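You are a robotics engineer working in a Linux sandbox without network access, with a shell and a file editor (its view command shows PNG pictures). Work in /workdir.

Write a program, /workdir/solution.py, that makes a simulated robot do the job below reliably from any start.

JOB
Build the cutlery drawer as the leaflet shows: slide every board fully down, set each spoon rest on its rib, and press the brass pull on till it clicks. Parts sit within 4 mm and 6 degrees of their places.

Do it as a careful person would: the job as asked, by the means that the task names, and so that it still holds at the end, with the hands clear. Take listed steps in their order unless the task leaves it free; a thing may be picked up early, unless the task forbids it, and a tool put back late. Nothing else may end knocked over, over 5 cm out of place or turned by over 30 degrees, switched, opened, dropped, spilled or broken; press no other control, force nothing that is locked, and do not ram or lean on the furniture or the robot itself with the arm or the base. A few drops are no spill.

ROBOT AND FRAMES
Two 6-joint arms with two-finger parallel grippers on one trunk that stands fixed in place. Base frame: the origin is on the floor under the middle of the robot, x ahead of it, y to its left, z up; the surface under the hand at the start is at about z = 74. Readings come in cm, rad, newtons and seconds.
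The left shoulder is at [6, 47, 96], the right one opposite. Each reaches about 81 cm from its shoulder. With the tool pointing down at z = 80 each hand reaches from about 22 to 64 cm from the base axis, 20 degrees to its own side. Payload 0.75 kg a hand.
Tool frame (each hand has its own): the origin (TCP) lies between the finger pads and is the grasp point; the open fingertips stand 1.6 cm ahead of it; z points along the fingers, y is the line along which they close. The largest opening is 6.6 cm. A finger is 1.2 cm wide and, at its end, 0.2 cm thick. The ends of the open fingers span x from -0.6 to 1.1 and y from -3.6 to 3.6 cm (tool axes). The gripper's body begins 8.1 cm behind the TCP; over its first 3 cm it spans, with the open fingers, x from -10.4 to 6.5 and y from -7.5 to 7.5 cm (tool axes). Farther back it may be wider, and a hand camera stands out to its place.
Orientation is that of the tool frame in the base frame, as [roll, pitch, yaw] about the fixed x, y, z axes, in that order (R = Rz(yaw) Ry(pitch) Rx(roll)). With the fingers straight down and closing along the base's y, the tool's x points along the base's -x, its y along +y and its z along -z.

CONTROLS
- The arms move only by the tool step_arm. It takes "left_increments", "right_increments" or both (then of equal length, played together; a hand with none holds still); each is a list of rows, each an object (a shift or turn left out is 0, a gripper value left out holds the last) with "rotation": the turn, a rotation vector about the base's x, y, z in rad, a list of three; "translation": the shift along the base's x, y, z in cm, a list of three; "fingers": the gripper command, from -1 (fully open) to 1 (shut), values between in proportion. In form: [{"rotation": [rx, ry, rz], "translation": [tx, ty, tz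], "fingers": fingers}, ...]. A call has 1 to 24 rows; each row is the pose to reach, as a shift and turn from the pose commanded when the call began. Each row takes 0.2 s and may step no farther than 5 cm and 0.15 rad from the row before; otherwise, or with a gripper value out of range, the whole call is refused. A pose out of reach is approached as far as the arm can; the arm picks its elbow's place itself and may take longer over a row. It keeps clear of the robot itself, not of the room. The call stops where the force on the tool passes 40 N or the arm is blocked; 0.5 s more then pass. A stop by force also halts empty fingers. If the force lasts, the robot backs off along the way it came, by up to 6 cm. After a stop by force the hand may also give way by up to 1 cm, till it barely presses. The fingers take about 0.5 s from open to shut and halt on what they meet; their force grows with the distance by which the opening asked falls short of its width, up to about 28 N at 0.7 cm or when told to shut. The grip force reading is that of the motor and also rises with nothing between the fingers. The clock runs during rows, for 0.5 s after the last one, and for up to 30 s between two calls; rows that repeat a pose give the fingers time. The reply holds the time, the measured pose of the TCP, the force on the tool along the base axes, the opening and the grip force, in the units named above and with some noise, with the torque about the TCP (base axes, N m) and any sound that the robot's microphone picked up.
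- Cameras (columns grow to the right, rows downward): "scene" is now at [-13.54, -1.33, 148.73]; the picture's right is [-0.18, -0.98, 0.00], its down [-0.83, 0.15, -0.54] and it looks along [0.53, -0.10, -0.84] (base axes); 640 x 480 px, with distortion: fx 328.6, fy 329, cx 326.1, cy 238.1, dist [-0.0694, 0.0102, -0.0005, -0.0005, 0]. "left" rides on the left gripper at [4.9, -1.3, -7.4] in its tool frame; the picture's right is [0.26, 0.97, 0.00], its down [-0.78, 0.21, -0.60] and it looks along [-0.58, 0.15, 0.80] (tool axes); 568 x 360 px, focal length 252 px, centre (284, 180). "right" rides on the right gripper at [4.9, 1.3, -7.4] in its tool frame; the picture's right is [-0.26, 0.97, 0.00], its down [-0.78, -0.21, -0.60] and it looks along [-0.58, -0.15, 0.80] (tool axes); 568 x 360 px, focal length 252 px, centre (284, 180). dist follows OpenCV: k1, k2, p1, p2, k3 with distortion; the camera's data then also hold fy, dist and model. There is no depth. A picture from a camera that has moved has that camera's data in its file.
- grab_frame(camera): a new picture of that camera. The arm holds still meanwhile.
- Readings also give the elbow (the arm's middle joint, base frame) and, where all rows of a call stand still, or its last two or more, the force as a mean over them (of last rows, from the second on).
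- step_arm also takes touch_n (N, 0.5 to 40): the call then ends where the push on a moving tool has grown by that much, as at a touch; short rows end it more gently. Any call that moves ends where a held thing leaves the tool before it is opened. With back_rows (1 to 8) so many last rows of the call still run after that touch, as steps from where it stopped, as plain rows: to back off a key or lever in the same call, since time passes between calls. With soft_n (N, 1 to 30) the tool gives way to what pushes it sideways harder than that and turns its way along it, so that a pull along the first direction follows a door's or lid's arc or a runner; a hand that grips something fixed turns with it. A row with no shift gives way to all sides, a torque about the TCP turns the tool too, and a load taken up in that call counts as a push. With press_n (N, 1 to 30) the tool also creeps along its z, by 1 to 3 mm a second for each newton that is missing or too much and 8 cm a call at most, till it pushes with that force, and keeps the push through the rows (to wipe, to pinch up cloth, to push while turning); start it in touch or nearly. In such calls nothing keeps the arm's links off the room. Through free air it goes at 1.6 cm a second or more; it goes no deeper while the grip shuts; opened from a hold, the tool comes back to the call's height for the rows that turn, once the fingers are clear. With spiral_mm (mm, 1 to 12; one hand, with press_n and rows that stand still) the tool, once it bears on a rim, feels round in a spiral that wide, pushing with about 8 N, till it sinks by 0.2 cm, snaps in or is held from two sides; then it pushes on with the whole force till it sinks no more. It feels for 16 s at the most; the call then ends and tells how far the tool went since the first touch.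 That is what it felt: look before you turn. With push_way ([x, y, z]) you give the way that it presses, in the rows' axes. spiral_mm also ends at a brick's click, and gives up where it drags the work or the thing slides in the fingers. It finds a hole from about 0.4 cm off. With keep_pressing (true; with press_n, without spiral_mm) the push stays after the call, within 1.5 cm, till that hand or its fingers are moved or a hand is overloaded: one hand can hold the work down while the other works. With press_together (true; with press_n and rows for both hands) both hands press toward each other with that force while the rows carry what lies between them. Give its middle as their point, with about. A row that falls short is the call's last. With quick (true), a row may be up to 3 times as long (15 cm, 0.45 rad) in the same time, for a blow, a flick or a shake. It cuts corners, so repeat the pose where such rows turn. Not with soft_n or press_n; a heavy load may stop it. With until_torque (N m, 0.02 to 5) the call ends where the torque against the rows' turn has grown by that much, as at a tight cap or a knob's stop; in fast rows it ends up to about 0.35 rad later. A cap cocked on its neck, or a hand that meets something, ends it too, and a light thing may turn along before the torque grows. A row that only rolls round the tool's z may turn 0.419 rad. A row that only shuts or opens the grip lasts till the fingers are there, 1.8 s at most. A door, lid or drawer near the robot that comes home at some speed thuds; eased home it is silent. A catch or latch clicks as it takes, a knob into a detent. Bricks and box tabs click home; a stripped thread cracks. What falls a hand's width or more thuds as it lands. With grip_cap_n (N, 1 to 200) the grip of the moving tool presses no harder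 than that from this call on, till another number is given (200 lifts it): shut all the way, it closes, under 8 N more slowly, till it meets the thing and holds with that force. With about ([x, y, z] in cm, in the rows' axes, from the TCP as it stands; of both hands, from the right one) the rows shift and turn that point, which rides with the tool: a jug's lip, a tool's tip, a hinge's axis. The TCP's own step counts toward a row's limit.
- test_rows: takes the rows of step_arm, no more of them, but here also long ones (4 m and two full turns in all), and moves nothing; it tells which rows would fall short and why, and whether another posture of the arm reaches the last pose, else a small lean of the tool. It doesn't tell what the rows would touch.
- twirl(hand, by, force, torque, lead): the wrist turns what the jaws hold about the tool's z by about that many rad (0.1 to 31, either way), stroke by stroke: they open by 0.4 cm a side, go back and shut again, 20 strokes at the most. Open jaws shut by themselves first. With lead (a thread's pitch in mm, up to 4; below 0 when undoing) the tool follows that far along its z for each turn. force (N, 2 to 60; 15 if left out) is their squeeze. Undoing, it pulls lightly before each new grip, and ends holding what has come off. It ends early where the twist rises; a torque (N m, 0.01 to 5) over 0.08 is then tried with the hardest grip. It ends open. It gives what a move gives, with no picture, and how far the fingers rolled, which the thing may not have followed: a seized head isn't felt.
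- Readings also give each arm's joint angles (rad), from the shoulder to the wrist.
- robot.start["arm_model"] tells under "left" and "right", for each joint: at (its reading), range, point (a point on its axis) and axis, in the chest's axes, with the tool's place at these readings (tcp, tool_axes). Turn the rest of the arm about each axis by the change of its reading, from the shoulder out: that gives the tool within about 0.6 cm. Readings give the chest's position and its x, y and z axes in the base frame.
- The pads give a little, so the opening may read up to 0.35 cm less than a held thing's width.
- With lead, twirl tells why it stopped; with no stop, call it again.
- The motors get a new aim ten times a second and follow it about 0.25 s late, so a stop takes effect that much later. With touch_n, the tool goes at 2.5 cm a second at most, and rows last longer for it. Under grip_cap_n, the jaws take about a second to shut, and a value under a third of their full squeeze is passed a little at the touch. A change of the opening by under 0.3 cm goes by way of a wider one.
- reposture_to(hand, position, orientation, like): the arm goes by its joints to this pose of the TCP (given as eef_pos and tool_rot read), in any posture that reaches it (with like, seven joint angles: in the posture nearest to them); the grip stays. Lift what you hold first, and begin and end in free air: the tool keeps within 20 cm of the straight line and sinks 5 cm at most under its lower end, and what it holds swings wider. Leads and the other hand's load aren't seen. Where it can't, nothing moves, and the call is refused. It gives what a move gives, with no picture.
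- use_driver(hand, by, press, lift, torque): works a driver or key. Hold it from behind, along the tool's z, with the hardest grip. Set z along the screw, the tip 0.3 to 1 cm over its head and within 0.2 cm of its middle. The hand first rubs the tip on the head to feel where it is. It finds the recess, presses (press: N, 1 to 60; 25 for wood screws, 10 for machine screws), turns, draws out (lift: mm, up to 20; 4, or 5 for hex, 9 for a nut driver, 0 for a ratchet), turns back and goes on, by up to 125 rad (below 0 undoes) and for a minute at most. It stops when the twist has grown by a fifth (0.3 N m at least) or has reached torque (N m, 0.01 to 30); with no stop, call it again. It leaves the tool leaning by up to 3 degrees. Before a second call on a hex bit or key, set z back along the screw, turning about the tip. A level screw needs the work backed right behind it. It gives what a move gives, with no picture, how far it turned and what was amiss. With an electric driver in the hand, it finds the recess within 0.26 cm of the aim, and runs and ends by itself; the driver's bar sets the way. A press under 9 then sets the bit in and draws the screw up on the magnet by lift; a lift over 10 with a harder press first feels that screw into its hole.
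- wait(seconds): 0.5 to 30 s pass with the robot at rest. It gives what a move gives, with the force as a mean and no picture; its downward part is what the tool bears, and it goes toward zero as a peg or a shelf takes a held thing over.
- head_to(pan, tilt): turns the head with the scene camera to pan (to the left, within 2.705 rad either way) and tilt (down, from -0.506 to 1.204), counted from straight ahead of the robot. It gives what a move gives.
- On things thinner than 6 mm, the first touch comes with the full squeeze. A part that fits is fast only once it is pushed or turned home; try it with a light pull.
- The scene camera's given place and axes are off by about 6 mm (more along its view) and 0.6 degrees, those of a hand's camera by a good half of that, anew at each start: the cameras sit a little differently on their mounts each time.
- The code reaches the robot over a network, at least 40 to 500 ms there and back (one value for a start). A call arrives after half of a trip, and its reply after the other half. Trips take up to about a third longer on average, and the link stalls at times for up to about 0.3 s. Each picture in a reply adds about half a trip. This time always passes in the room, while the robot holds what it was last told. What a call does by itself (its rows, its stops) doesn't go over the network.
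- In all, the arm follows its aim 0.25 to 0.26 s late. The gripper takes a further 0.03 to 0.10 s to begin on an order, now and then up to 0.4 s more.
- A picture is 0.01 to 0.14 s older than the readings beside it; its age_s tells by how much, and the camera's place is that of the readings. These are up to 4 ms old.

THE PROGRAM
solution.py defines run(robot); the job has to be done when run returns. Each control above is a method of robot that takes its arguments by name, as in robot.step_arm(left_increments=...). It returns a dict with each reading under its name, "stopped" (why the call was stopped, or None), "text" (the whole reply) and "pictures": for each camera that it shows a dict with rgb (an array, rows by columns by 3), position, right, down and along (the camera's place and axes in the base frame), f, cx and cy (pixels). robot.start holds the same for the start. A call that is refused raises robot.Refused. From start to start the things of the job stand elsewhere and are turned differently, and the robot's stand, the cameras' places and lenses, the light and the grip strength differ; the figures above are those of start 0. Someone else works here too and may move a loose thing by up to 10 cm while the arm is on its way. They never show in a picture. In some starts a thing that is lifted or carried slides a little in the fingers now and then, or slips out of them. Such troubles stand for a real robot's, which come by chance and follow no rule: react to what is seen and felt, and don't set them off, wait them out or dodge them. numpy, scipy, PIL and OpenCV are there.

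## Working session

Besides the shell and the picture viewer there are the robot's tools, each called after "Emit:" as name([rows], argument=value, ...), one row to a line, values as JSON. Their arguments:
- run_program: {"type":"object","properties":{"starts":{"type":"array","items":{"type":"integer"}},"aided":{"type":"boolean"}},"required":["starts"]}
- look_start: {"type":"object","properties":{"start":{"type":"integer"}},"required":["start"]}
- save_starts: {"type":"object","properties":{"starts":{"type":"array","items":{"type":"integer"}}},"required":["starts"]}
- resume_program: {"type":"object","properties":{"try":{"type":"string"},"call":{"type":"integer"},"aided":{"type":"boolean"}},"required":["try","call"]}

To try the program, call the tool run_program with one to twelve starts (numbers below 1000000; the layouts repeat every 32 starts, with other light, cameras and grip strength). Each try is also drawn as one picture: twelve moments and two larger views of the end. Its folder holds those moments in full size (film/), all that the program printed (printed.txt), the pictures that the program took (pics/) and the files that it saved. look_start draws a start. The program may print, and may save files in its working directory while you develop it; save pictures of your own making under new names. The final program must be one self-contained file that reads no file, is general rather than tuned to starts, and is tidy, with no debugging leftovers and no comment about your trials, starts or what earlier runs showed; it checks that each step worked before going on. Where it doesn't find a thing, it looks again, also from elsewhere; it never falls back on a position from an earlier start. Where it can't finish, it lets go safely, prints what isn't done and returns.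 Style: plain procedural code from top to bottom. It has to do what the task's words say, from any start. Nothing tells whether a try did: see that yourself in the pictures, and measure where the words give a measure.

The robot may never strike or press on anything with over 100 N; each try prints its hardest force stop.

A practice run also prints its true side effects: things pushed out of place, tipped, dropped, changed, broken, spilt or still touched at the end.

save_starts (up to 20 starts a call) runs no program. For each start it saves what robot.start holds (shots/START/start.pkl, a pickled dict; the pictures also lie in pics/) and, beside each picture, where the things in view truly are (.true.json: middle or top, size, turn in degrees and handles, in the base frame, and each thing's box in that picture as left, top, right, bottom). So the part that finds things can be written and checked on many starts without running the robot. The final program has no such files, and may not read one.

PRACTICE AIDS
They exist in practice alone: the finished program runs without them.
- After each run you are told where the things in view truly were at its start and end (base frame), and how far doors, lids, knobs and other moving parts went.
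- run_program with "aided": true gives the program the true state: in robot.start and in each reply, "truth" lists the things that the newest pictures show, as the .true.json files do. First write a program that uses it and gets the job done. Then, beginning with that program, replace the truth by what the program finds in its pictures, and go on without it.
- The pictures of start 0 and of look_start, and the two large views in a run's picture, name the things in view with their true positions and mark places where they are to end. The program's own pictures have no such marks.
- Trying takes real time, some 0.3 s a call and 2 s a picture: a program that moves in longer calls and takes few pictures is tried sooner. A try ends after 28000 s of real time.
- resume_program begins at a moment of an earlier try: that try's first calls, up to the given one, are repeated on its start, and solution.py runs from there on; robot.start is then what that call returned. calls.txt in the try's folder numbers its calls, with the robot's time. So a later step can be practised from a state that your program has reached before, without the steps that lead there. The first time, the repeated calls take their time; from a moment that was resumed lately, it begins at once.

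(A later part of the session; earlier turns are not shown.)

```bash
cd /workdir && cp -r src src_ctx8 && cat src/a_geometry.py src/b_shapes.py src/c_estimate.py
```

```text
"""Builds the cutlery drawer with two soft arms.

One Kalman filter holds the errors of the arms and cameras and the pose of every part; it is fed by
fitting the parts' edges in the pictures. The shell is slid to where a hand reaches it well. One hand
brings a part over its place while the other watches, and the last millimetre is found by feel.
Lengths are in cm, angles in rad unless a name or a comment says degrees.
"""
import itertools
from types import SimpleNamespace

import cv2
import numpy as np
from scipy import ndimage, sparse
from scipy.sparse.csgraph import dijkstra
from scipy.spatial.distance import cdist

W = SimpleNamespace()          # all that is known about the robot and the things
HANDS = ('left', 'right')
OTHER = {'left': 'right', 'right': 'left'}
TABLE_Z = 74.0
UP, QUARTER = np.array([0.0, 0.0, 1.0]), np.pi / 2


# ------------------------------------------------------------------ rigid motions

def rot(vector):
    return cv2.Rodrigues(np.array(vector, float))[0]


def rotvec(R):
    skew = np.array([R[2, 1] - R[1, 2], R[0, 2] - R[2, 0], R[1, 0] - R[0, 1]]) / 2
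    sine, cosine = np.linalg.norm(skew), (np.trace(R) - 1) / 2
    if cosine < -0.99:
        return cv2.Rodrigues(np.array(R, float))[0].ravel()
    return skew * np.arctan2(sine, cosine) / max(sine, 1e-12)


def rot_x(a):
    return np.array([[1.0, 0, 0], [0, np.cos(a), -np.sin(a)], [0, np.sin(a), np.cos(a)]])


def rot_y(a):
    return np.array([[np.cos(a), 0, np.sin(a)], [0, 1.0, 0], [-np.sin(a), 0, np.cos(a)]])


def rot_z(a):
    return np.array([[np.cos(a), -np.sin(a), 0], [np.sin(a), np.cos(a), 0], [0, 0, 1.0]])


def pose(R=np.eye(3), p=(0, 0, 0)):
    T = np.eye(4)
    T[:3, :3], T[:3, 3] = R, p
    return T


def shift(x=0.0, y=0.0, z=0.0):
    return pose(p=(x, y, z))


def flat(x, y, yaw, z=TABLE_Z):
    return pose(rot_z(yaw), (x, y, z))


def inv(T):
    return pose(T[:3, :3].T, -T[:3, :3].T @ T[:3, 3])


def carry(T, points):
    return np.asarray(points, float) @ T[:3, :3].T + T[:3, 3]


def nudge(step):
    return pose(rot(step[3:]), step[:3])


def offset(A, B):
    """Shift and turn that lead from pose A to pose B, in the axes of A."""
    D = inv(A) @ B
    return np.r_[D[:3, 3], rotvec(D[:3, :3])]


def between(A, B, share):
    return A @ nudge(offset(A, B) * share)


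def yaw_of(T):
    return np.arctan2(T[1, 0], T[0, 0])


def wrap(angle):
    return (angle + np.pi) % (2 * np.pi) - np.pi


def adjoint(T):
    """Turns a small shift and turn in the axes of T into a twist about the base's origin."""
    R, A = T[:3, :3], np.zeros((6, 6))
    A[:3, :3] = A[3:, 3:] = R
    A[:3, 3:] = np.cross(T[:3, 3], R.T).T
    return A


def spread(cm, degrees):
    return np.r_[np.broadcast_to(cm, 3), np.radians(np.broadcast_to(degrees, 3))]


# ------------------------------------------------------------------ the arms

MIRROR = {'left': -1, 'right': 1}
UPPER_ARM, ELBOW_KINK, FOREARM, WRIST_TO_TCP = np.hypot(30, 6), np.arctan2(6, 30), 30.0, 20.0
LONGEST = 59.9                 # shoulder to wrist, short of a straight elbow
JOINT_LOW = np.array([-2.9, -1.7, 0.1, -2.95, 0.25, -2.95])
JOINT_HIGH = np.array([2.9, 1.17, 2.95, 2.95, 2.12, 2.95])
DEAD_BAND = np.array([5, 12, 9, 1.5, 1, 5]) / 1000                 # what friction holds back
SAG = np.array([0, -21, -10, 0, 0, 0]) / 1000                       # how far the commands lie off, for the weight
STIFFNESS = np.array([40, 150, 130, 25, 100, 15]) * 100            # N cm for a rad
PARKED = np.array([-0.1, -0.3, 1.7, 0, 1.5, 0])


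def shoulder(hand):
    return np.array([6.0, -47.0 * MIRROR[hand], 96.0])


def links(hand, q):
    """Tool pose, elbow, wrist, and the axis of each joint."""
    s = MIRROR[hand]
    turret = rot_z(s * q[0])
    elbow = shoulder(hand) + turret @ rot_y(q[1] + ELBOW_KINK)[:, 2] * UPPER_ARM
    forearm = turret @ rot_y(q[1] + q[2])
    wrist = elbow + forearm[:, 2] * FOREARM
    rolled = forearm @ rot_z(s * q[3])
    R = rolled @ rot_y(q[4]) @ rot_z(s * q[5])
    axes = np.array([s * UP, turret[:, 1], turret[:, 1], s * forearm[:, 2], rolled[:, 1], s * R[:, 2]])
    return pose(R, wrist + R[:, 2] * WRIST_TO_TCP), elbow, wrist, axes


def tool_at(hand, q):
    return links(hand, q)[0]


def joint_twists(hand, q, about=(0, 0, 0)):
    """Motion of the tool at the point given, for a small turn of each joint."""
    _, elbow, wrist, axes = links(hand, q)
    pivots = np.array([shoulder(hand)] * 2 + [elbow] + [wrist] * 3) - about
    return np.vstack([np.cross(pivots, axes).T, axes.T])


def joints_for(hand, T):
    """Joint angles for one or many tool poses, and about by how many cm each is within the arm's reach."""
    s = MIRROR[hand]
    wrist = T[..., :3, 3] - T[..., :3, 2] * WRIST_TO_TCP - shoulder(hand)
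    far, out = np.linalg.norm(wrist, axis=-1), np.hypot(wrist[..., 0], wrist[..., 1])
    waist = np.arctan2(wrist[..., 1], wrist[..., 0])
    bend = np.arccos(np.clip((far ** 2 - UPPER_ARM ** 2 - FOREARM ** 2) / (2 * UPPER_ARM * FOREARM), -1, 1))
    lean = np.arctan2(out, wrist[..., 2]) - np.arctan2(FOREARM * np.sin(bend), UPPER_ARM + FOREARM * np.cos(bend))
    cw, sw, cp, sp = [f(angle)[..., None] for angle in (waist, lean + bend) for f in (np.cos, np.sin)]
    outward, sideways = cw * T[..., 0, :3] + sw * T[..., 1, :3], cw * T[..., 1, :3] - sw * T[..., 0, :3]
    across, ahead = cp * outward - sp * T[..., 2, :3], sp * outward + cp * T[..., 2, :3]
    q = np.stack([s * waist, lean - ELBOW_KINK, bend + ELBOW_KINK, s * np.arctan2(sideways[..., 2], across[..., 2]),
                  np.arccos(np.clip(ahead[..., 2], -1, 1)), s * np.arctan2(ahead[..., 1], -ahead[..., 0])], -1)
    spare = 20 * np.minimum(q - JOINT_LOW, JOINT_HIGH - q).min(-1)
    return q, np.minimum(np.minimum(LONGEST - far, out - 12), spare)


def joints_near(hand, T, q):
    """Joint angles close to q that bring the tool to T, or as near as they can."""
    weight = np.array([1, 1, 1, 20, 20, 20.0])
    for _ in range(4):
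        now = tool_at(hand, q)
        J = joint_twists(hand, q, now[:3, 3]) * weight[:, None]
        miss = np.r_[T[:3, 3] - now[:3, 3], rotvec(T[:3, :3] @ now[:3, :3].T)] * weight
        q = q + np.linalg.solve(J.T @ J + 0.5 * np.eye(6), J.T @ miss)
        q[2] = max(q[2], ELBOW_KINK + 0.12)
    return q


# ------------------------------------------------------------------ shapes
# Each part has its origin under its middle, x along its length and z up.

WOOD, RIB, STEEL, GREEN, WALNUT, BRASS, PAPER, ROBOT, TABLE = range(9)
ALBEDO = np.array([1.0, 0.55, 0.6, 0.5, 0.3, 0.8, 1.4, 0.12, 0.68])


def block(lower, upper):
    """Planes round the convex block between two quadrangles."""
    lower, upper = np.array(lower, float), np.array(upper, float)
    middle = (lower + upper).mean(0) / 2
    faces = [lower, upper] + [np.array([lower[k - 1], lower[k], upper[k], upper[k - 1]]) for k in range(4)]
    planes = []
    for face in faces:
        normal = np.cross(face[2] - face[0], face[3] - face[1])
        normal *= np.sign(normal @ (face.mean(0) - middle)) / np.linalg.norm(normal)
        planes.append(np.r_[normal, normal @ face.mean(0)])
    return planes


def rectangle(x0, x1, y0, y1, z):
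    return [(x0, y0, z), (x1, y0, z), (x1, y1, z), (x0, y1, z)]


def cuboid(x0, x1, y0, y1, z0, z1):
    return block(rectangle(x0, x1, y0, y1, z0), rectangle(x0, x1, y0, y1, z1))


def both(boxes, axis):
    """The boxes and their mirror images."""
    mirrored = [(*b[:2 * axis], -b[2 * axis + 1], -b[2 * axis], *b[2 * axis + 2:]) for b in boxes]
    return list(boxes) + mirrored


def corner_edges(full, grid):
    """All outer and inner edges of the filled cells of a grid."""
    edges, full = [], np.pad(full, 1).astype(int)
    for a in range(3):
        b, c = (a + 1) % 3, (a + 2) % 3
        f = full.transpose(a, b, c)
        code = f[:, :-1, :-1] + 2 * f[:, 1:, :-1] + 4 * f[:, :-1, 1:] + 8 * f[:, 1:, 1:]
        code[~np.isin(code, (1, 2, 4, 8, 7, 11, 13, 14))] = 0
        for j, k in np.argwhere(code.any(0)):
            turns = np.flatnonzero(np.diff(code[:, j, k]))
            for first, last in zip(turns, turns[1:]):
                if code[first + 1, j, k]:
                    edge = np.zeros((2, 3))
                    edge[:, a], edge[:, b], edge[:, c] = grid[a][[first, last]], grid[b][j], grid[c][k]
                    edges.append(edge)
    return edges


def make_shape(pieces, materials, edges, boxes, grooves=()):
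    boxes = np.array([b[:6] for b in boxes], float).reshape(-1, 3, 2)
    low, high = boxes[:, :, 0].min(0), boxes[:, :, 1].max(0)
    outline = []
    for box in boxes:
        ticks = [np.linspace(a, b, int((b - a) / 1.1) + 2) for a, b in box]
        points = np.stack(np.meshgrid(*ticks), -1).reshape(-1, 3)
        outline.append(points[((points == box[:, 0]) | (points == box[:, 1])).sum(1) >= 2])
    return SimpleNamespace(pieces=np.array(pieces, np.float32), materials=np.array(materials), boxes=boxes,
                           edges=np.array(edges, float).reshape(-1, 2, 3), low=low, high=high,
                           grooves=np.array(grooves, float).reshape(-1, 3, 2), outline=np.vstack(outline),
                           middle=(low + high) / 2, radius=np.linalg.norm(high - low) / 2)


def solid(boxes, grooves=(), notches=()):
    """Shape made of boxes (x0, x1, y0, y1, z0, z1, material), with shadowy grooves and open notches cut out."""
    every = list(boxes) + list(grooves) + list(notches)
    grid = [np.unique(np.round([b[2 * a + k] for b in every for k in (0, 1)], 4)) for a in range(3)]
    centres = [(g[1:] + g[:-1]) / 2 for g in grid]
    cells = np.full([len(c) for c in centres], -1)
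    for b in every:
        inside = [(centres[a] > b[2 * a]) & (centres[a] < b[2 * a + 1]) for a in range(3)]
        cells[np.ix_(*inside)] = b[6] if len(b) > 6 else -1
    edges, pieces, materials = corner_edges(cells >= 0, grid), [], []
    while (cells >= 0).any():
        low = np.argwhere(cells >= 0)[0]
        high, material = low + 1, cells[tuple(low)]
        for a in (2, 1, 0):
            while high[a] < cells.shape[a]:
                layer = [slice(*ends) for ends in zip(low, high)]
                layer[a] = high[a]
                if (cells[tuple(layer)] != material).any():
                    break
                high[a] += 1
        cells[tuple(slice(*ends) for ends in zip(low, high))] = -1
        pieces.append(cuboid(*[grid[a][end[a]] for a in range(3) for end in (low, high)]))
        materials.append(material)
    return make_shape(pieces, materials, edges, boxes, grooves)


def spoon_rest():
    top = [(-2.3, 2.55), (-1.76, 2.6), (-1.2, 2.24), (-0.45, 1.97)]
    top += [(-x, z) for x, z in top[::-1]]
    pieces = [cuboid(*b) for b in both([(-2.3, 2.3, 0.35, 1.2, 0, 0.65)], 1)]
    edges = [[(x, -1.2, z), (x, 1.2, z)] for x, z in top if abs(x) > 1.5]
    for (xa, za), (xb, zb) in zip(top, top[1:]):
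        roof = [(xa, -1.2, za), (xb, -1.2, zb), (xb, 1.2, zb), (xa, 1.2, za)]
        pieces.append(block(rectangle(xa, xb, -1.2, 1.2, 0.65), roof))
        edges += [roof[:2], roof[2:]]
    for s in (-1, 1):
        edges.append([(-2.3, 1.2 * s, 0), (2.3, 1.2 * s, 0)])
        for x in (-2.3, 2.3):
            face = [(x, 1.2 * s, 2.55), (x, 1.2 * s, 0), (x, 0.35 * s, 0), (x, 0.35 * s, 0.65)]
            edges += list(zip(face, face[1:]))
    return make_shape(pieces, [WALNUT] * len(pieces), edges, [(-2.3, 2.3, -1.2, 1.2, 0, 2.6)])


def gripper(hand, opening):
    """The hand as it hides things from a camera, with the finger edges that its own camera sees."""
    pieces, edges = [], []
    for s in (-1, 1):
        tip, root = [rectangle(x0, x1, s * (opening / 2 + inner), s * (opening / 2 + outer), z)
                     for x0, x1, inner, outer, z in FINGER]
        pieces.append(block(root, tip))
        pieces.append(cuboid(-2.7, 3.0, s * (opening / 2 + 0.6), s * (opening / 2 + 2.6), -8.2, -4.2))
        tip, root = np.array(tip), np.array(root)
        edges += [[tip[k], tip[k] + 0.55 * (root[k] - tip[k])] for k in (0, 2)] + [tip[:2]]
    pieces += [cuboid(-2.6, 2.8, -7.5, 7.5, -10.9, -8.1), cuboid(-3.2, 3.2, -3.2, 3.2, -23, -10.9),
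               cuboid(-11, -3, -2.4, 2.4, -15, -10.3)]
    y = 1.5 * MIRROR[hand]
    pieces.append(cuboid(4.7, 7.0, y - 1.1, y + 1.1, -9.2, -6.8))
    return make_shape(pieces, [ROBOT] * len(pieces), edges, [(-11, 7, -7.5, 7.5, -23, 1.6)])


FINGER = ((-0.31, 0.69, 0.0, 0.18, 1.62), (-2.74, 2.13, 0.67, 3.19, -5.4))       # tip and root: x, x, inner y, outer y, z
FLOOR_Z = 0.9
END_X, CROSS_X, LONG_X, RIB_X = (-15.95, 15.15), (3.825, 9.33), -0.4, -9.4
LONG_Y, RIB_Y = (-5.45, 0.0, 5.45), (-8.175, -2.725, 2.725, 8.175)
SHAPES = {
    'shell': solid([(-17.4, 16.63, -10.59, 10.59, 0, FLOOR_Z, WOOD)]
                   + both([(-17.4, 16.63, 10.59, 11.81, 0, 7.01, WOOD), (16.63, 17.15, 11.0, 11.4, 2.4, 5.27, STEEL),
                           (17.15, 17.42, 10.52, 11.91, 2.4, 5.27, STEEL)], 1)
                   + [(RIB_X - 0.28, RIB_X + 0.28, y - 1.6, y + 1.6, FLOOR_Z, 1.5, RIB) for y in RIB_Y],
                   both([(x - w, x + w, 10.59, 11.1, FLOOR_Z, 7.01)
                         for x, w in zip(END_X + CROSS_X, (0.485, 0.485, 0.325, 0.325))], 1)),
    'end board': solid([(-11, 11, -0.458, 0.458, 0, 6.14, WOOD)],
                       [(x - 0.333, x + 0.333, -0.458, -0.06, 0, 6.14) for x in LONG_Y]),
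    'long divider': solid([(-15.45, 15.45, -0.31, 0.31, 0, 4.84, WOOD)],
                          [(x - LONG_X - 0.32, x - LONG_X + 0.32, -0.31, 0.31, 2.47, 4.84) for x in CROSS_X]),
    'cross divider': solid([(-11, 11, -0.312, 0.312, 0, 4.8, WOOD)],
                           [(x - 0.32, x + 0.32, -0.312, 0.312, 0, 2.43) for x in LONG_Y]),
    'spoon rest': spoon_rest(),
    'front': solid([(-13.4, 13.4, -0.76, 0.76, 0, 8.36, GREEN)]
                   + both([(9.43, 13.0, 0.76, 0.8, 2.15, 5.08, STEEL), (10.23, 12.17, 0.76, 1.34, 1.86, 5.08, STEEL)], 0),
                   both([(10.9, 11.5, 0.8, 1.34, 1.86, 5.0)], 0), [(-2.55, 2.55, -0.76, 0.76, 8.07, 8.36)]),
    'pull': solid([(-2.5, 2.5, -2.98, 0.98, 1.42, 1.6, BRASS), (-2.5, 2.5, -2.98, -2.78, 0.84, 1.42, BRASS)]
                  + both([(-2.5, 2.5, 0.78, 0.98, 0, 1.42, BRASS)], 1)),
    'left rack': solid([(-7.7, 7.7, -9.55, 10.45, 0, 0.6, WALNUT)] + both([(6.3, 7.7, -9.55, 10.45, 0.6, 2, WALNUT)], 0)),
    'right rack': solid([(-6.7, 6.7, -6.75, 6.05, 0, 0.6, WALNUT)] + both([(5.3, 6.7, -6.75, 6.05, 0.6, 2, WALNUT)], 0)),
    'stand': solid([(-3.2, 3.2, -2.15, 2.15, 0, 0.4, WALNUT), (-3.0, 3.0, -0.5, 0.85, 0.4, 2.3, WALNUT)]),
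    'leaflet': solid([(-21, 21, -0.2, 0.2, 0, 29.7, PAPER)]),
}
RACK_SLOTS = {'left rack': [('end board', 8.0), ('end board', 4.0), ('long divider', 0.0), ('long divider', -3.8),
                            ('long divider', -7.6)],
              'right rack': [('cross divider', 4.2), ('cross divider', 0.4)]}
LEAFLET_LEAN = pose(rot_x(np.radians(-26.5)))


# ------------------------------------------------------------------ the estimate
# A frame has a pose T in its parent (None: the base) and six entries in the filter for that pose's error.

def add_frame(parent, T, sigma, kind=None):
    size = len(W.cov)
    W.cov = np.pad(W.cov, (0, 6))
    W.cov[size:, size:] = np.diag(np.square(sigma))
    frame = SimpleNamespace(at=slice(size, size + 6), parent=parent, T=T, arm=None, kind=kind, shape=SHAPES.get(kind))
    W.frames.append(frame)
    return frame


def place(frame):
    if frame is None:
        return np.eye(4)
    if frame.arm:
        return tool_at(frame.arm, true_joints(frame.arm))
    return place(frame.parent) @ frame.T


def place_in(frame, reference):
    return inv(place(reference)) @ place(frame)


def true_joints(hand):
    return W.q[hand] + W.arm[hand].T


def twist(frame):
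    """How the frame moves with each entry of the filter."""
    if frame is None:
        return np.zeros((6, len(W.cov)))
    motion = twist(frame.parent)
    motion[:, frame.at] += joint_twists(frame.arm, true_joints(frame.arm)) if frame.arm else adjoint(place(frame))
    return motion


def twist_in(frame, reference):
    return np.linalg.solve(adjoint(place(frame)), twist(frame) - twist(reference))


def doubt(frame, reference):
    """Standard deviations of the frame's pose as seen from the reference, in its own axes."""
    J = twist_in(frame, reference)
    return np.sqrt(np.diag(J @ W.cov @ J.T))


def correct(step):
    for frame in W.frames:
        frame.T = frame.T + step[frame.at] if frame.arm else frame.T @ nudge(step[frame.at])


def snapshot():
    return W.cov.copy(), [(frame, frame.parent, frame.T) for frame in W.frames]


def restore(state):
    W.cov, W.frames = state[0].copy(), [frame for frame, _, _ in state[1]]
    for frame, parent, T in state[1]:
        frame.parent, frame.T = parent, T


def loosen(frame, sigma, about=np.eye(4), upright=False):
    """Allows that the frame has moved by sigma: about a place in it, or (upright) along the base's axes."""
    motion = adjoint(pose(place(frame)[:3, :3].T) if upright else about)
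    W.cov[frame.at, frame.at] += motion @ np.diag(np.square(sigma)) @ motion.T


def fade(frame, home, kept, sigma):
    """Keeps only a part of what is known of how the frame strays from its home, which it does by sigma."""
    frame.T = home @ nudge(offset(home, frame.T) * kept)
    W.cov[frame.at] *= kept
    W.cov[:, frame.at] *= kept
    loosen(frame, sigma * np.sqrt(1.002 - kept ** 2))


def put(frame, parent, T, sigma, upright=False):
    """Forgets what was known of the frame's pose."""
    frame.parent, frame.T = parent, T
    W.cov[frame.at], W.cov[:, frame.at] = 0, 0
    loosen(frame, np.asarray(sigma) + 1e-5, upright=upright)


def attach(frame, parent):
    change = np.eye(len(W.cov))
    change[frame.at] = twist_in(frame, parent)
    W.cov = change @ W.cov @ change.T
    frame.T, frame.parent = place_in(frame, parent), parent
    loosen(frame, np.full(6, 1e-4))


def constrain(frame, reference, T, sigma, upright=False):
    """Takes in that the frame lies at T in the reference, within sigma along its own or (upright) the base's axes."""
    axes = np.kron(np.eye(2), place(frame)[:3, :3] if upright else np.eye(3))
    J = axes @ twist_in(frame, reference)
    gain = np.linalg.solve(J @ W.cov @ J.T + np.diag(np.square(sigma)), J @ W.cov).T
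    W.cov = W.cov - gain @ J @ W.cov
    correct(gain @ axes @ offset(place_in(frame, reference), T))


def read(reply):
    """Takes in the readings of a reply. What the joints' offsets don't explain of a hand's pose fades as it moves."""
    W.reply = reply
    W.clicks += any(sound in str(reply.get('heard')) for sound in ('snap', 'click'))
    for hand in HANDS:
        roll, pitch, yaw = reply[hand + '_tool_rot']
        T = pose(rot_z(yaw) @ rot_y(pitch) @ rot_x(roll), reply[hand + '_eef_pos'])
        q = joints_near(hand, T, np.delete(reply[hand + '_joint angles'], 2))
        moved = np.linalg.norm(q - W.q.get(hand, q))
        fade(W.hand[hand], np.eye(4), np.exp(-moved / 0.5 - min(moved, 0.02)), SLACK)
        W.q[hand], W.opening[hand] = q, max(reply[hand + '_gripper_width'], 0.0)


def camera_pose(picture):
    left, _, right = np.linalg.svd(np.array([picture['right'], picture['down'], picture['along']], float).T)
    return pose(left @ right, picture['position'])


def begin(robot):
    start = robot.start
    vars(W).clear()
    vars(W).update(robot=robot, cov=np.zeros((0, 0)), frames=[], things=[], missing=[], q={}, opening={}, arm={}, hand={},
                   camera={}, lens={}, held={}, width={}, clicks=0, setbacks=0, aim={}, friction={}, friction_cov={},
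                   random=np.random.default_rng(0))
    for hand in HANDS:
        W.arm[hand] = add_frame(None, np.zeros(6), JOINT_OFFSETS)
        W.arm[hand].arm = hand
        W.hand[hand] = add_frame(W.arm[hand], np.eye(4), SLACK)
        W.held[hand], W.friction[hand] = None, np.stack([np.zeros(6), DEAD_BAND], 1)
        W.friction_cov[hand] = np.array([np.diag([0.01, 0.35 * band]) ** 2 for band in DEAD_BAND])
    read(start)
    for hand in HANDS:
        W.aim[hand] = tool_at(hand, W.q[hand])
        mount = inv(W.aim[hand]) @ camera_pose(start['pictures'][hand])
        W.camera[hand] = add_frame(W.hand[hand], mount, spread(0.25, 0.3))
    W.camera['scene'] = add_frame(None, camera_pose(start['pictures']['scene']), SCENE_MOUNT)
    for name, picture in start['pictures'].items():
        K = np.array([[picture['f'], 0, picture['cx'] - 0.5], [0, picture.get('fy', picture['f']), picture['cy'] - 0.5],
                      [0, 0, 1.0]])
        W.lens[name] = SimpleNamespace(K=K, size=picture['rgb'].shape[1::-1], dist=picture.get('dist'))


JOINT_OFFSETS = np.array([24, 22, 28, 50, 45, 45]) / 1000
SLACK, SCENE_MOUNT = spread(0.14, 0.4), spread((0.6, 0.6, 1.0), 0.6)
```

```bash
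cd /workdir && cat src/d_vision.py src/e_track.py
```

```text
# ------------------------------------------------------------------ seeing

PLATE = solid([(-40, 18.0, -65, 65, 0, 83.5, ROBOT)])          # what the arms stand on
MAST = solid([(-35, -8, -10, 10, 83.5, 170, ROBOT)])
LIMB = solid([(-3.4, 3.4, -3.4, 3.4, -3, 33, ROBOT)])


def along(start, end):
    z = (end - start) / np.linalg.norm(end - start)
    x = np.cross(z, UP + 1e-3)
    x /= np.linalg.norm(x)
    return pose(np.array([x, np.cross(z, x), z]).T, start)


def arm_bodies(hand, q, opening):
    T, elbow, wrist, _ = links(hand, q)
    key = hand, round(opening, 2)
    if key not in GRIPPERS:
        GRIPPERS[key] = gripper(*key)
    return [(W.hand[hand], GRIPPERS[key], T @ W.hand[hand].T), (None, LIMB, along(elbow, wrist)),
            (None, LIMB, along(shoulder(hand), elbow))]


GRIPPERS = {}


def bodies():
    """Frame, shape and pose of all that a camera may see."""
    every = [(thing, thing.shape, place(thing)) for thing in W.things] + [(None, PLATE, np.eye(4))]
    for hand in HANDS:
        every += arm_bodies(hand, true_joints(hand), W.opening[hand])
    return every


def hit_pieces(pieces, origin, rays):
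    """Where and through which plane each ray enters each convex piece."""
    ahead = pieces[:, :, 3] - pieces[:, :, :3] @ origin.astype(np.float32)
    near = np.full((len(rays), len(pieces)), -1e9, np.float32)
    far, side = -near, np.zeros(near.shape, np.int8)
    for k in range(6):
        slope = rays @ pieces[:, k, :3].T
        slope[np.abs(slope) < 1e-9] = 1e-9
        t = ahead[:, k] / slope
        later = (slope < 0) & (t > near)
        near, side[later] = np.where(later, t, near), k
        far = np.where(slope < 0, far, np.minimum(far, t))
    return np.where((near < far) & (near > 1.0), near, np.inf), side


def cast(scene, origin, rays):
    """For each ray the distance, material and likely brightness of what it meets, and which body that is."""
    distance = np.where(rays[:, 2] < -1e-3, (TABLE_Z - origin[2]) / np.minimum(rays[:, 2], -1e-3), 1e4) + 3
    material, light, who = np.full(len(rays), TABLE), np.full(len(rays), ALBEDO[TABLE]), np.full(len(rays), -1)
    for n, (_, shape, T) in enumerate(scene):
        o, d = (origin - T[:3, 3]) @ T[:3, :3], (rays @ T[:3, :3] + 1e-9).astype(np.float32)
        ta, tb = (shape.low - o) / d, (shape.high - o) / d
        near, far = np.minimum(ta, tb).max(1), np.maximum(ta, tb).min(1)
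        i = np.flatnonzero((near < far) & (far > 0) & (near < distance))
        if not len(i):
            continue
        t, side = hit_pieces(shape.pieces, o, d[i])
        row, piece = np.arange(len(i)), t.argmin(1)
        nearer = t[row, piece] < distance[i]
        i, row, piece = i[nearer], row[nearer], piece[nearer]
        normal, stuff = shape.pieces[piece, side[row, piece], :3], shape.materials[piece]
        stuff = np.where((stuff == GREEN) & (np.abs(normal[:, 1]) < 0.5), WOOD, stuff)
        outside = (o + d[i] * t[row, piece, None] + 0.02 * normal)[:, None]
        deep = ((outside > shape.grooves[:, :, 0]) & (outside < shape.grooves[:, :, 1])).all(2).any(1)
        distance[i], material[i], who[i] = t[row, piece], stuff, n
        light[i] = ALBEDO[stuff] * np.where(deep, 0.4, 0.7 + 0.3 * np.clip(normal @ T[2, :3], 0, 1))
    return distance, material, light, who


def soft(x):
    return np.clip(0.5 + x, 0, 1)


def tints(image):
    """For each pixel and material, how much its colour speaks for that; colours count against the table's."""
    log = np.log(image + 4)
    red, yellow, light = log[..., 0] - log[..., 1], log[..., 1] - log[..., 2], log.mean(2)
    woody, glare = (np.hypot(red - 0.2, yellow - 0.33) < 0.13) & (light > 4.1), soft((light - 5.35) / 0.15)
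    woody |= woody.mean() < 0.02
    red, yellow, light = [x - np.median(x[woody]) for x in (red, yellow, light)]
    like = np.full(image.shape[:2] + (len(ALBEDO),), 0.5, np.float32)
    like[..., BRASS] = np.maximum(soft((yellow - 0.22) / 0.2), glare)
    like[..., GREEN] = soft((-0.19 - red) / 0.14) * soft((yellow - red - 0.07) / 0.14)
    like[..., PAPER] = soft((-0.14 - yellow) / 0.1) * soft((light - 0.1) / 0.3)
    like[..., TABLE] = soft((0.16 - np.hypot(red, yellow)) / 0.12) * soft((light + 0.55) / 0.4)
    like[..., WALNUT] = soft((red + 0.04) / 0.1) * soft((-0.42 - light) / 0.4)
    like[..., WOOD] = np.maximum(like[..., TABLE], glare)
    return like


def make_view(name, rgb):
    lens = W.lens[name]
    if lens.dist is not None:
        maps = cv2.initUndistortRectifyMap(lens.K, np.array(lens.dist, float), None, lens.K, lens.size, cv2.CV_32FC1)
        rgb = cv2.remap(rgb, *maps, cv2.INTER_CUBIC)
    image = cv2.GaussianBlur(rgb.astype(np.float32), (0, 0), 0.6)
    return SimpleNamespace(name=name, K=lens.K, size=lens.size, T=place(W.camera[name]), image=image, like=tints(image))


def take_view(name):
    return make_view(name, W.robot.grab_frame(camera=name)['pictures'][name]['rgb'])


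def project(view, points):
    c = (points - view.T[:3, 3]) @ view.T[:3, :3]
    return c[..., :2] / np.maximum(c[..., 2:], 0.1) * view.K[[0, 1], [0, 1]] + view.K[:2, 2], c


def pixel_rays(view, uv):
    d = np.c_[(uv - view.K[:2, 2]) / view.K[[0, 1], [0, 1]], np.ones(len(uv))] @ view.T[:3, :3].T
    return d / np.linalg.norm(d, axis=1, keepdims=True)


def edge_samples(view, scene, wanted, gap):
    """Visible points on the edges of the wanted frames' bodies, with the contrast expected across them."""
    chosen = [n for n, body in enumerate(scene) if body[0] in wanted]
    edges = np.concatenate([carry(scene[n][2], scene[n][1].edges) for n in chosen])
    owner = np.concatenate([[n] * len(scene[n][1].edges) for n in chosen])
    (width, height), K, eye = view.size, view.K, view.T[:3, 3]
    c = project(view, edges)[1]
    first, last = np.zeros(len(edges)), np.ones(len(edges))
    for border in ([K[0, 0], 0, K[0, 2] - 3], [-K[0, 0], 0, width - 4 - K[0, 2]],
                   [0, K[1, 1], K[1, 2] - 3], [0, -K[1, 1], height - 4 - K[1, 2]]):
        a, b = c[:, 0] @ border, c[:, 1] @ border
        t = a / np.where(np.abs(a - b) < 1e-9, 1e-9, a - b)
        first = np.where(a < 0, np.maximum(first, np.where(b < 0, 2, t)), first)
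        last = np.where((b < 0) & (a >= 0), np.minimum(last, t), last)
    k = np.flatnonzero(last > first)
    ends = edges[k, :1] + np.c_[first[k], last[k]][:, :, None] * (edges[k, 1:] - edges[k, :1])
    uv, c = project(view, ends)
    span = uv[:, 1] - uv[:, 0]
    length = np.linalg.norm(span, axis=1)
    count = np.where(length > 3, np.maximum(1, (length - 2) // gap), 0).astype(int)
    e = np.repeat(np.arange(len(k)), count)
    s = (np.arange(len(e)) - np.repeat(np.cumsum(count) - count, count) + 0.5) / count[e]
    in_space = s / c[e, 1, 2] / (s / c[e, 1, 2] + (1 - s) / c[e, 0, 2])
    points, uv = ends[e, 0] + in_space[:, None] * (ends[e, 1] - ends[e, 0]), uv[e, 0] + s[:, None] * span[e]
    far = np.linalg.norm(points - eye, axis=1)
    i = np.flatnonzero(cast(scene, eye, pixel_rays(view, uv))[0] > far - 0.03)
    e, tangent = e[i], span[e[i]] / length[e[i], None]
    normal, body = tangent[:, ::-1] * [-1, 1], owner[k[e]]
    beside = cast(scene, eye, pixel_rays(view, np.vstack([uv[i] - 1.5 * normal, uv[i] + 1.5 * normal])))
    distance, material, light, who = [x.reshape(2, -1) for x in beside]
    sign = np.where((material == STEEL).any(0), 0, np.log(light[1] / light[0]))
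    sign = np.where(np.isin(material, (BRASS, GREEN)).any(0) & (sign != 0), np.where(material[0] == material[1], 0.1, 1), sign)
    keep = ((distance > far[i] - 0.6) | (who == body)).all(0) & ~((material == ROBOT) & (who != body)).any(0)
    samples = dict(points=points[i], uv=uv[i], normal=normal, tangent=tangent, body=body, edge=k[e], sign=sign,
                   half=np.minimum(gap, length[e] / count[e] - 1) / 2, material=material.T, far=far[i])
    return SimpleNamespace(**{name: values[keep] for name, values in samples.items()})


def edge_profiles(view, S, reach):
    """Strength of the edges met at each pixel step along each sample's normal, and their place between pixels."""
    line = S.uv[:, None] + np.arange(-reach - 2, reach + 3)[:, None] * S.normal[:, None]
    colour = 0
    for k in (-0.75, -0.25, 0.25, 0.75):
        at = (line + (k * S.half[:, None] * S.tangent)[:, None]).astype(np.float32)
        colour = colour + cv2.remap(view.image, at[..., 0], at[..., 1], cv2.INTER_LINEAR, None, cv2.BORDER_REPLICATE) / 4
    slope, grey = (colour[:, 2:] - colour[:, :-2]) / 2, colour.mean(2)
    size = np.sqrt((slope ** 2).mean(2))
    before, middle, after = size[:, :-2], size[:, 1:-1], size[:, 2:]
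    peak = (middle >= after) & (middle > before)
    fraction = np.where(peak, (after - before) / (2 * np.maximum(2 * middle - after - before, 1e-6)), 0)
    contrast = 3 * middle / ((grey[:, 4:] + grey[:, :-4]) / 2 + 15)
    agrees = np.sign(slope[:, 1:-1].mean(2)) * S.sign[:, None]
    worth = np.where(np.abs(S.sign)[:, None] < 0.15, 0.6, np.where(agrees > 0, 1, np.where(agrees > -0.3, 0.4, 0.05)))
    for material in (BRASS, GREEN):
        i = np.flatnonzero((S.material == material).any(1))
        if len(i):
            like = cv2.remap(view.like[..., material], *line[i].astype(np.float32).transpose(2, 0, 1), cv2.INTER_LINEAR)
            like, inside = np.stack([like[:, :-4], like[:, 4:]]), (S.material[i] == material).T[..., None]
            worth[i] = 0.2 + 0.8 * np.clip(2 * np.where(inside, like, 1).min(0) - 1.4 * np.where(inside, 0, like).max(0), 0, 1)
    return np.where(peak, worth * contrast ** 2 / (contrast ** 2 + 0.005), 0), fraction


def attraction(strength, fraction, width):
    """For each half-pixel place on each normal: the score there, and the place of the edge that draws it."""
    steps = strength.shape[1]
    best = np.argsort(-strength, 1)[:, :max(3, steps // 4)]
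    heights = np.take_along_axis(strength, best, 1).astype(np.float32)
    peaks = (best + np.take_along_axis(fraction, best, 1)).astype(np.float32)
    x = np.arange(2 * steps - 1, dtype=np.float32) / 2
    score = np.zeros((len(best), len(x)), np.float32)
    aim = np.zeros_like(score)
    for height, peak in zip(heights.T[:, :, None], peaks.T[:, :, None]):
        value = height / (1 + ((x - peak) / width) ** 2) ** 2
        aim, score = np.where(value > score, peak, aim), np.maximum(value, score)
    return score, aim - steps // 2


def sample_twists(view, S):
    """How far each sample moves along its normal (pixels) for a twist of its body."""
    c, n = project(view, S.points)[1], S.normal * view.K[[0, 1], [0, 1]]
    g = np.c_[n / c[:, 2:], -(n * c[:, :2]).sum(1) / c[:, 2] ** 2] @ view.T[:3, :3].T
    return np.c_[g, np.cross(S.points, g)]


def sample_jacobian(view, scene, S):
    G, J, camera = sample_twists(view, S), np.zeros((len(S.uv), len(W.cov))), twist(W.camera[view.name])
    for n in np.unique(S.body):
        J[S.body == n] = G[S.body == n] @ (twist(scene[n][0]) - camera)
    return J


def sample_weights(view, S, scores):
    """The samples of one edge share most of their error."""
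    together = np.bincount(S.edge, scores)[S.edge]
    return scores / (0.12 + together * (0.06 + (0.015 * view.K[0, 0] / S.far) ** 2))


def align(J, now, profiles, widths, tries):
    """Best of several robust fits; the unknowns are in standard deviations and now is how far they have moved."""
    size, reach, rows = J.shape[1], profiles[0].shape[1] // 2, np.arange(len(J))
    outer = (J[:, :, None] * J[:, None]).reshape(len(J), -1)
    X = W.random.normal(size=(tries, size)) * W.random.uniform(0.3, 1.4, (tries, 1)) - now
    X[0] = 0
    for width in widths:
        (score, aim), trust = attraction(*profiles, width), 1 / (1 + width ** 2)
        for _ in range(3):
            moved = X.astype(np.float32) @ J.T
            at = np.clip(np.round(2 * (moved + reach)).astype(int), 0, 4 * reach)
            weight = score[rows, at] * (np.abs(moved) <= reach)
            curvature = trust * (weight @ outer).reshape(-1, size, size) + np.eye(size)
            pull = trust * (weight * (aim[rows, at] - moved)) @ J - now - X
            X = X + np.linalg.solve(curvature, pull[..., None])[..., 0]
        order = np.argsort(((X + now) ** 2).sum(1) - weight.sum(1))[:max(1, len(X) * 2 // 3)]
        X = X[order]
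    return X[0]


def fit(view, wanted):
    """Corrects the estimate till the edges of the wanted frames lie on those in the picture.

    Returns for each of them the share of its edges that was found (None if too little of it is in view),
    and a mean of these."""
    root = np.linalg.cholesky((W.cov + W.cov.T) / 2 + 1e-11 * np.eye(len(W.cov)))
    moved, reach = np.zeros(len(root)), None
    for stage in ('coarse', 'medium', 'fine', 'last'):
        view.T, scene = place(W.camera[view.name]), bodies()
        S = edge_samples(view, scene, wanted, 4.0 if stage in ('fine', 'last') or len(wanted) < 2 else 7.0)
        if len(S.uv) < 6:
            return [None] * len(wanted), 0
        J = sample_jacobian(view, scene, S) @ root
        if stage == 'last':
            break
        values, vectors = np.linalg.eigh(J.T @ J)
        basis = vectors[:, -int(np.clip((values > 0.05).sum(), 1, 18)):]
        if reach is None:
            reach = int(np.clip(3 * np.percentile(np.linalg.norm(J, axis=1), 90) + 2, 3, 60))
            tries = 1 if reach < 5 else 40 if reach < 12 else 150 if reach < 35 else 300
        else:
            reach, tries = min(reach, 8 if stage == 'medium' else 4), 1
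        widths = [w for w in (17, 12, 8, 5, 3, 2, 1.3) if w <= max(reach / 2.5, 2)]
        step = align((J @ basis).astype(np.float32), basis.T @ moved, edge_profiles(view, S, reach), widths, tries)
        step = basis @ (step + basis.T @ moved) - moved
        correct(root @ step)
        moved += step
    profiles = edge_profiles(view, S, 3)
    score, aim = (table[:, 6] for table in attraction(*profiles, 1.3))
    weights = sample_weights(view, S, score * score.clip(0, 0.4) / 0.4)
    narrowed = np.linalg.inv(J.T @ (J * weights[:, None]) + np.eye(len(root)))
    step = narrowed @ (J.T @ (weights * aim) - moved)
    correct(root @ step)
    W.cov, view.T, view.surprise = root @ narrowed @ root.T, place(W.camera[view.name]), np.linalg.norm(moved + step)
    score = attraction(*profiles, 1.3 if view.name == 'scene' else 2.2)[0][:, 6]
    expected = np.where(np.abs(S.sign) > 0.25, 1.0, np.where(S.sign == 0, 0.4, 0.3))
    owned = np.array([np.isin(S.body, [n for n, body in enumerate(scene) if body[0] is frame]) for frame in wanted])
    found, due = owned @ score, owned @ expected + 1e-6
    return [a / b if b > 4 else None for a, b in zip(found, due)], np.average(found / due, weights=np.sqrt(due))


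# ------------------------------------------------------------------ following the things

FOUND, CLEAR = 0.52, 0.68      # share of its edges from which a thing counts as seen, and as seen well
FIXED = ('left rack', 'right rack', 'stand', 'leaflet')
RESTING = spread((1, 1, 0.02), (0.1, 0.1, 5))


def new_thing(kind):
    thing = add_frame(None, np.eye(4), np.full(6, 1e-4), kind)
    vars(thing).update(seat=None, home=None, share=None, sure=True, fallen=False, moves=0)
    return thing


def movables():
    return [thing for thing in W.things if thing.kind not in FIXED]


def in_shell():
    return [W.shell] + [thing for thing in W.things if thing.parent is W.shell]


def allow_motion(thing, amount):
    """Allows for a motion of the thing: by an amount of 1 as from a touch, by 3 as from a push or a slide."""
    play = min(amount, 1)
    if thing in W.held.values():
        sigma = spread((0.07 * amount ** 2, 0.01 * play, 0.12 * amount ** 2), (0.25 * play, 3 * amount, 0.12 * play))
        loosen(thing, sigma, inv(thing.T) @ shift(z=1.35))
        loosen(thing.parent, play * spread(0.015, 0.1), shift(z=-15))
    elif thing.seat is not None:
        half = thing.shape.high[0]
        fade(thing, thing.home, np.sqrt(1 - play ** 2), spread((0.13, 0.05, 0.02), (0.5, 1 / half, 3 / half)))
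    elif thing.kind not in FIXED:
        loosen(thing, amount * RESTING / 2, upright=True)


def match(view, wanted):
    """Fits the things to a picture, with more freedom where they or the camera have moved. Tells whether it fitted."""
    start, best, weak = snapshot(), None, []
    for freedom, shaken in ((0, False), (1, False), (0, True), (3, False), (3, True)):
        if best and (freedom and not weak or shaken and (best.mean > CLEAR or view.name not in HANDS)):
            continue
        restore(start)
        for thing in weak:
            allow_motion(thing, freedom)
        if shaken:
            at = W.arm[view.name].at
            W.cov[at, at] += np.diag(JOINT_OFFSETS / 2) ** 2
        shares, mean = fit(view, wanted)
        score = sum(share or 0 for share in shares) + mean - 0.05 * np.sqrt(freedom) * (1 + len(weak)) - 0.15 * shaken
        if best is None or score > best.score:
            best = SimpleNamespace(score=score, shares=shares, mean=mean, state=snapshot())
        poor = [thing for thing, share in zip(wanted, best.shares) if thing.seat is None and thing is not W.held.get(view.name)
                and share is not None and share < (FOUND + 0.08 if freedom else CLEAR)]
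        weak += [thing for thing in poor if thing not in weak]
        if not poor and best.mean > CLEAR:
            break
    restore(best.state)
    for thing, share in zip(wanted, best.shares):
        thing.share = share
    if any(thing.share is not None and thing.share < FOUND - 0.1 * (thing not in weak) for thing in wanted):
        restore(start)
        seen = [thing for thing in wanted if is_seen(thing)]
        best.mean = fit(view, seen)[1] if seen else 0
    view.mean = best.mean
    if best.mean < FOUND + 0.08:
        restore(start)
        for thing in wanted:
            thing.share = thing.share and min(thing.share, FOUND - 0.01)
    return best.mean >= FOUND + 0.08


def look(camera, wanted=None):
    wanted = wanted or movables()
    for thing in wanted:
        allow_motion(thing, 0.05)
    return match(take_view(camera), wanted)


def is_seen(thing):
    return (thing.share or 0) >= FOUND


def fit_afresh(view, wanted, enough):
    """The best of several fits, for a camera whose pose is hardly known. Tells whether it has been taken."""
    start, results = snapshot(), []
    for _ in range(8):
        restore(start)
        results.append((fit(view, wanted)[1], snapshot()))
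        if results[-1][0] > enough + 0.12:
            break
    share, state = max(results, key=lambda result: result[0])
    restore(state if share > enough else start)
    return share > enough
```

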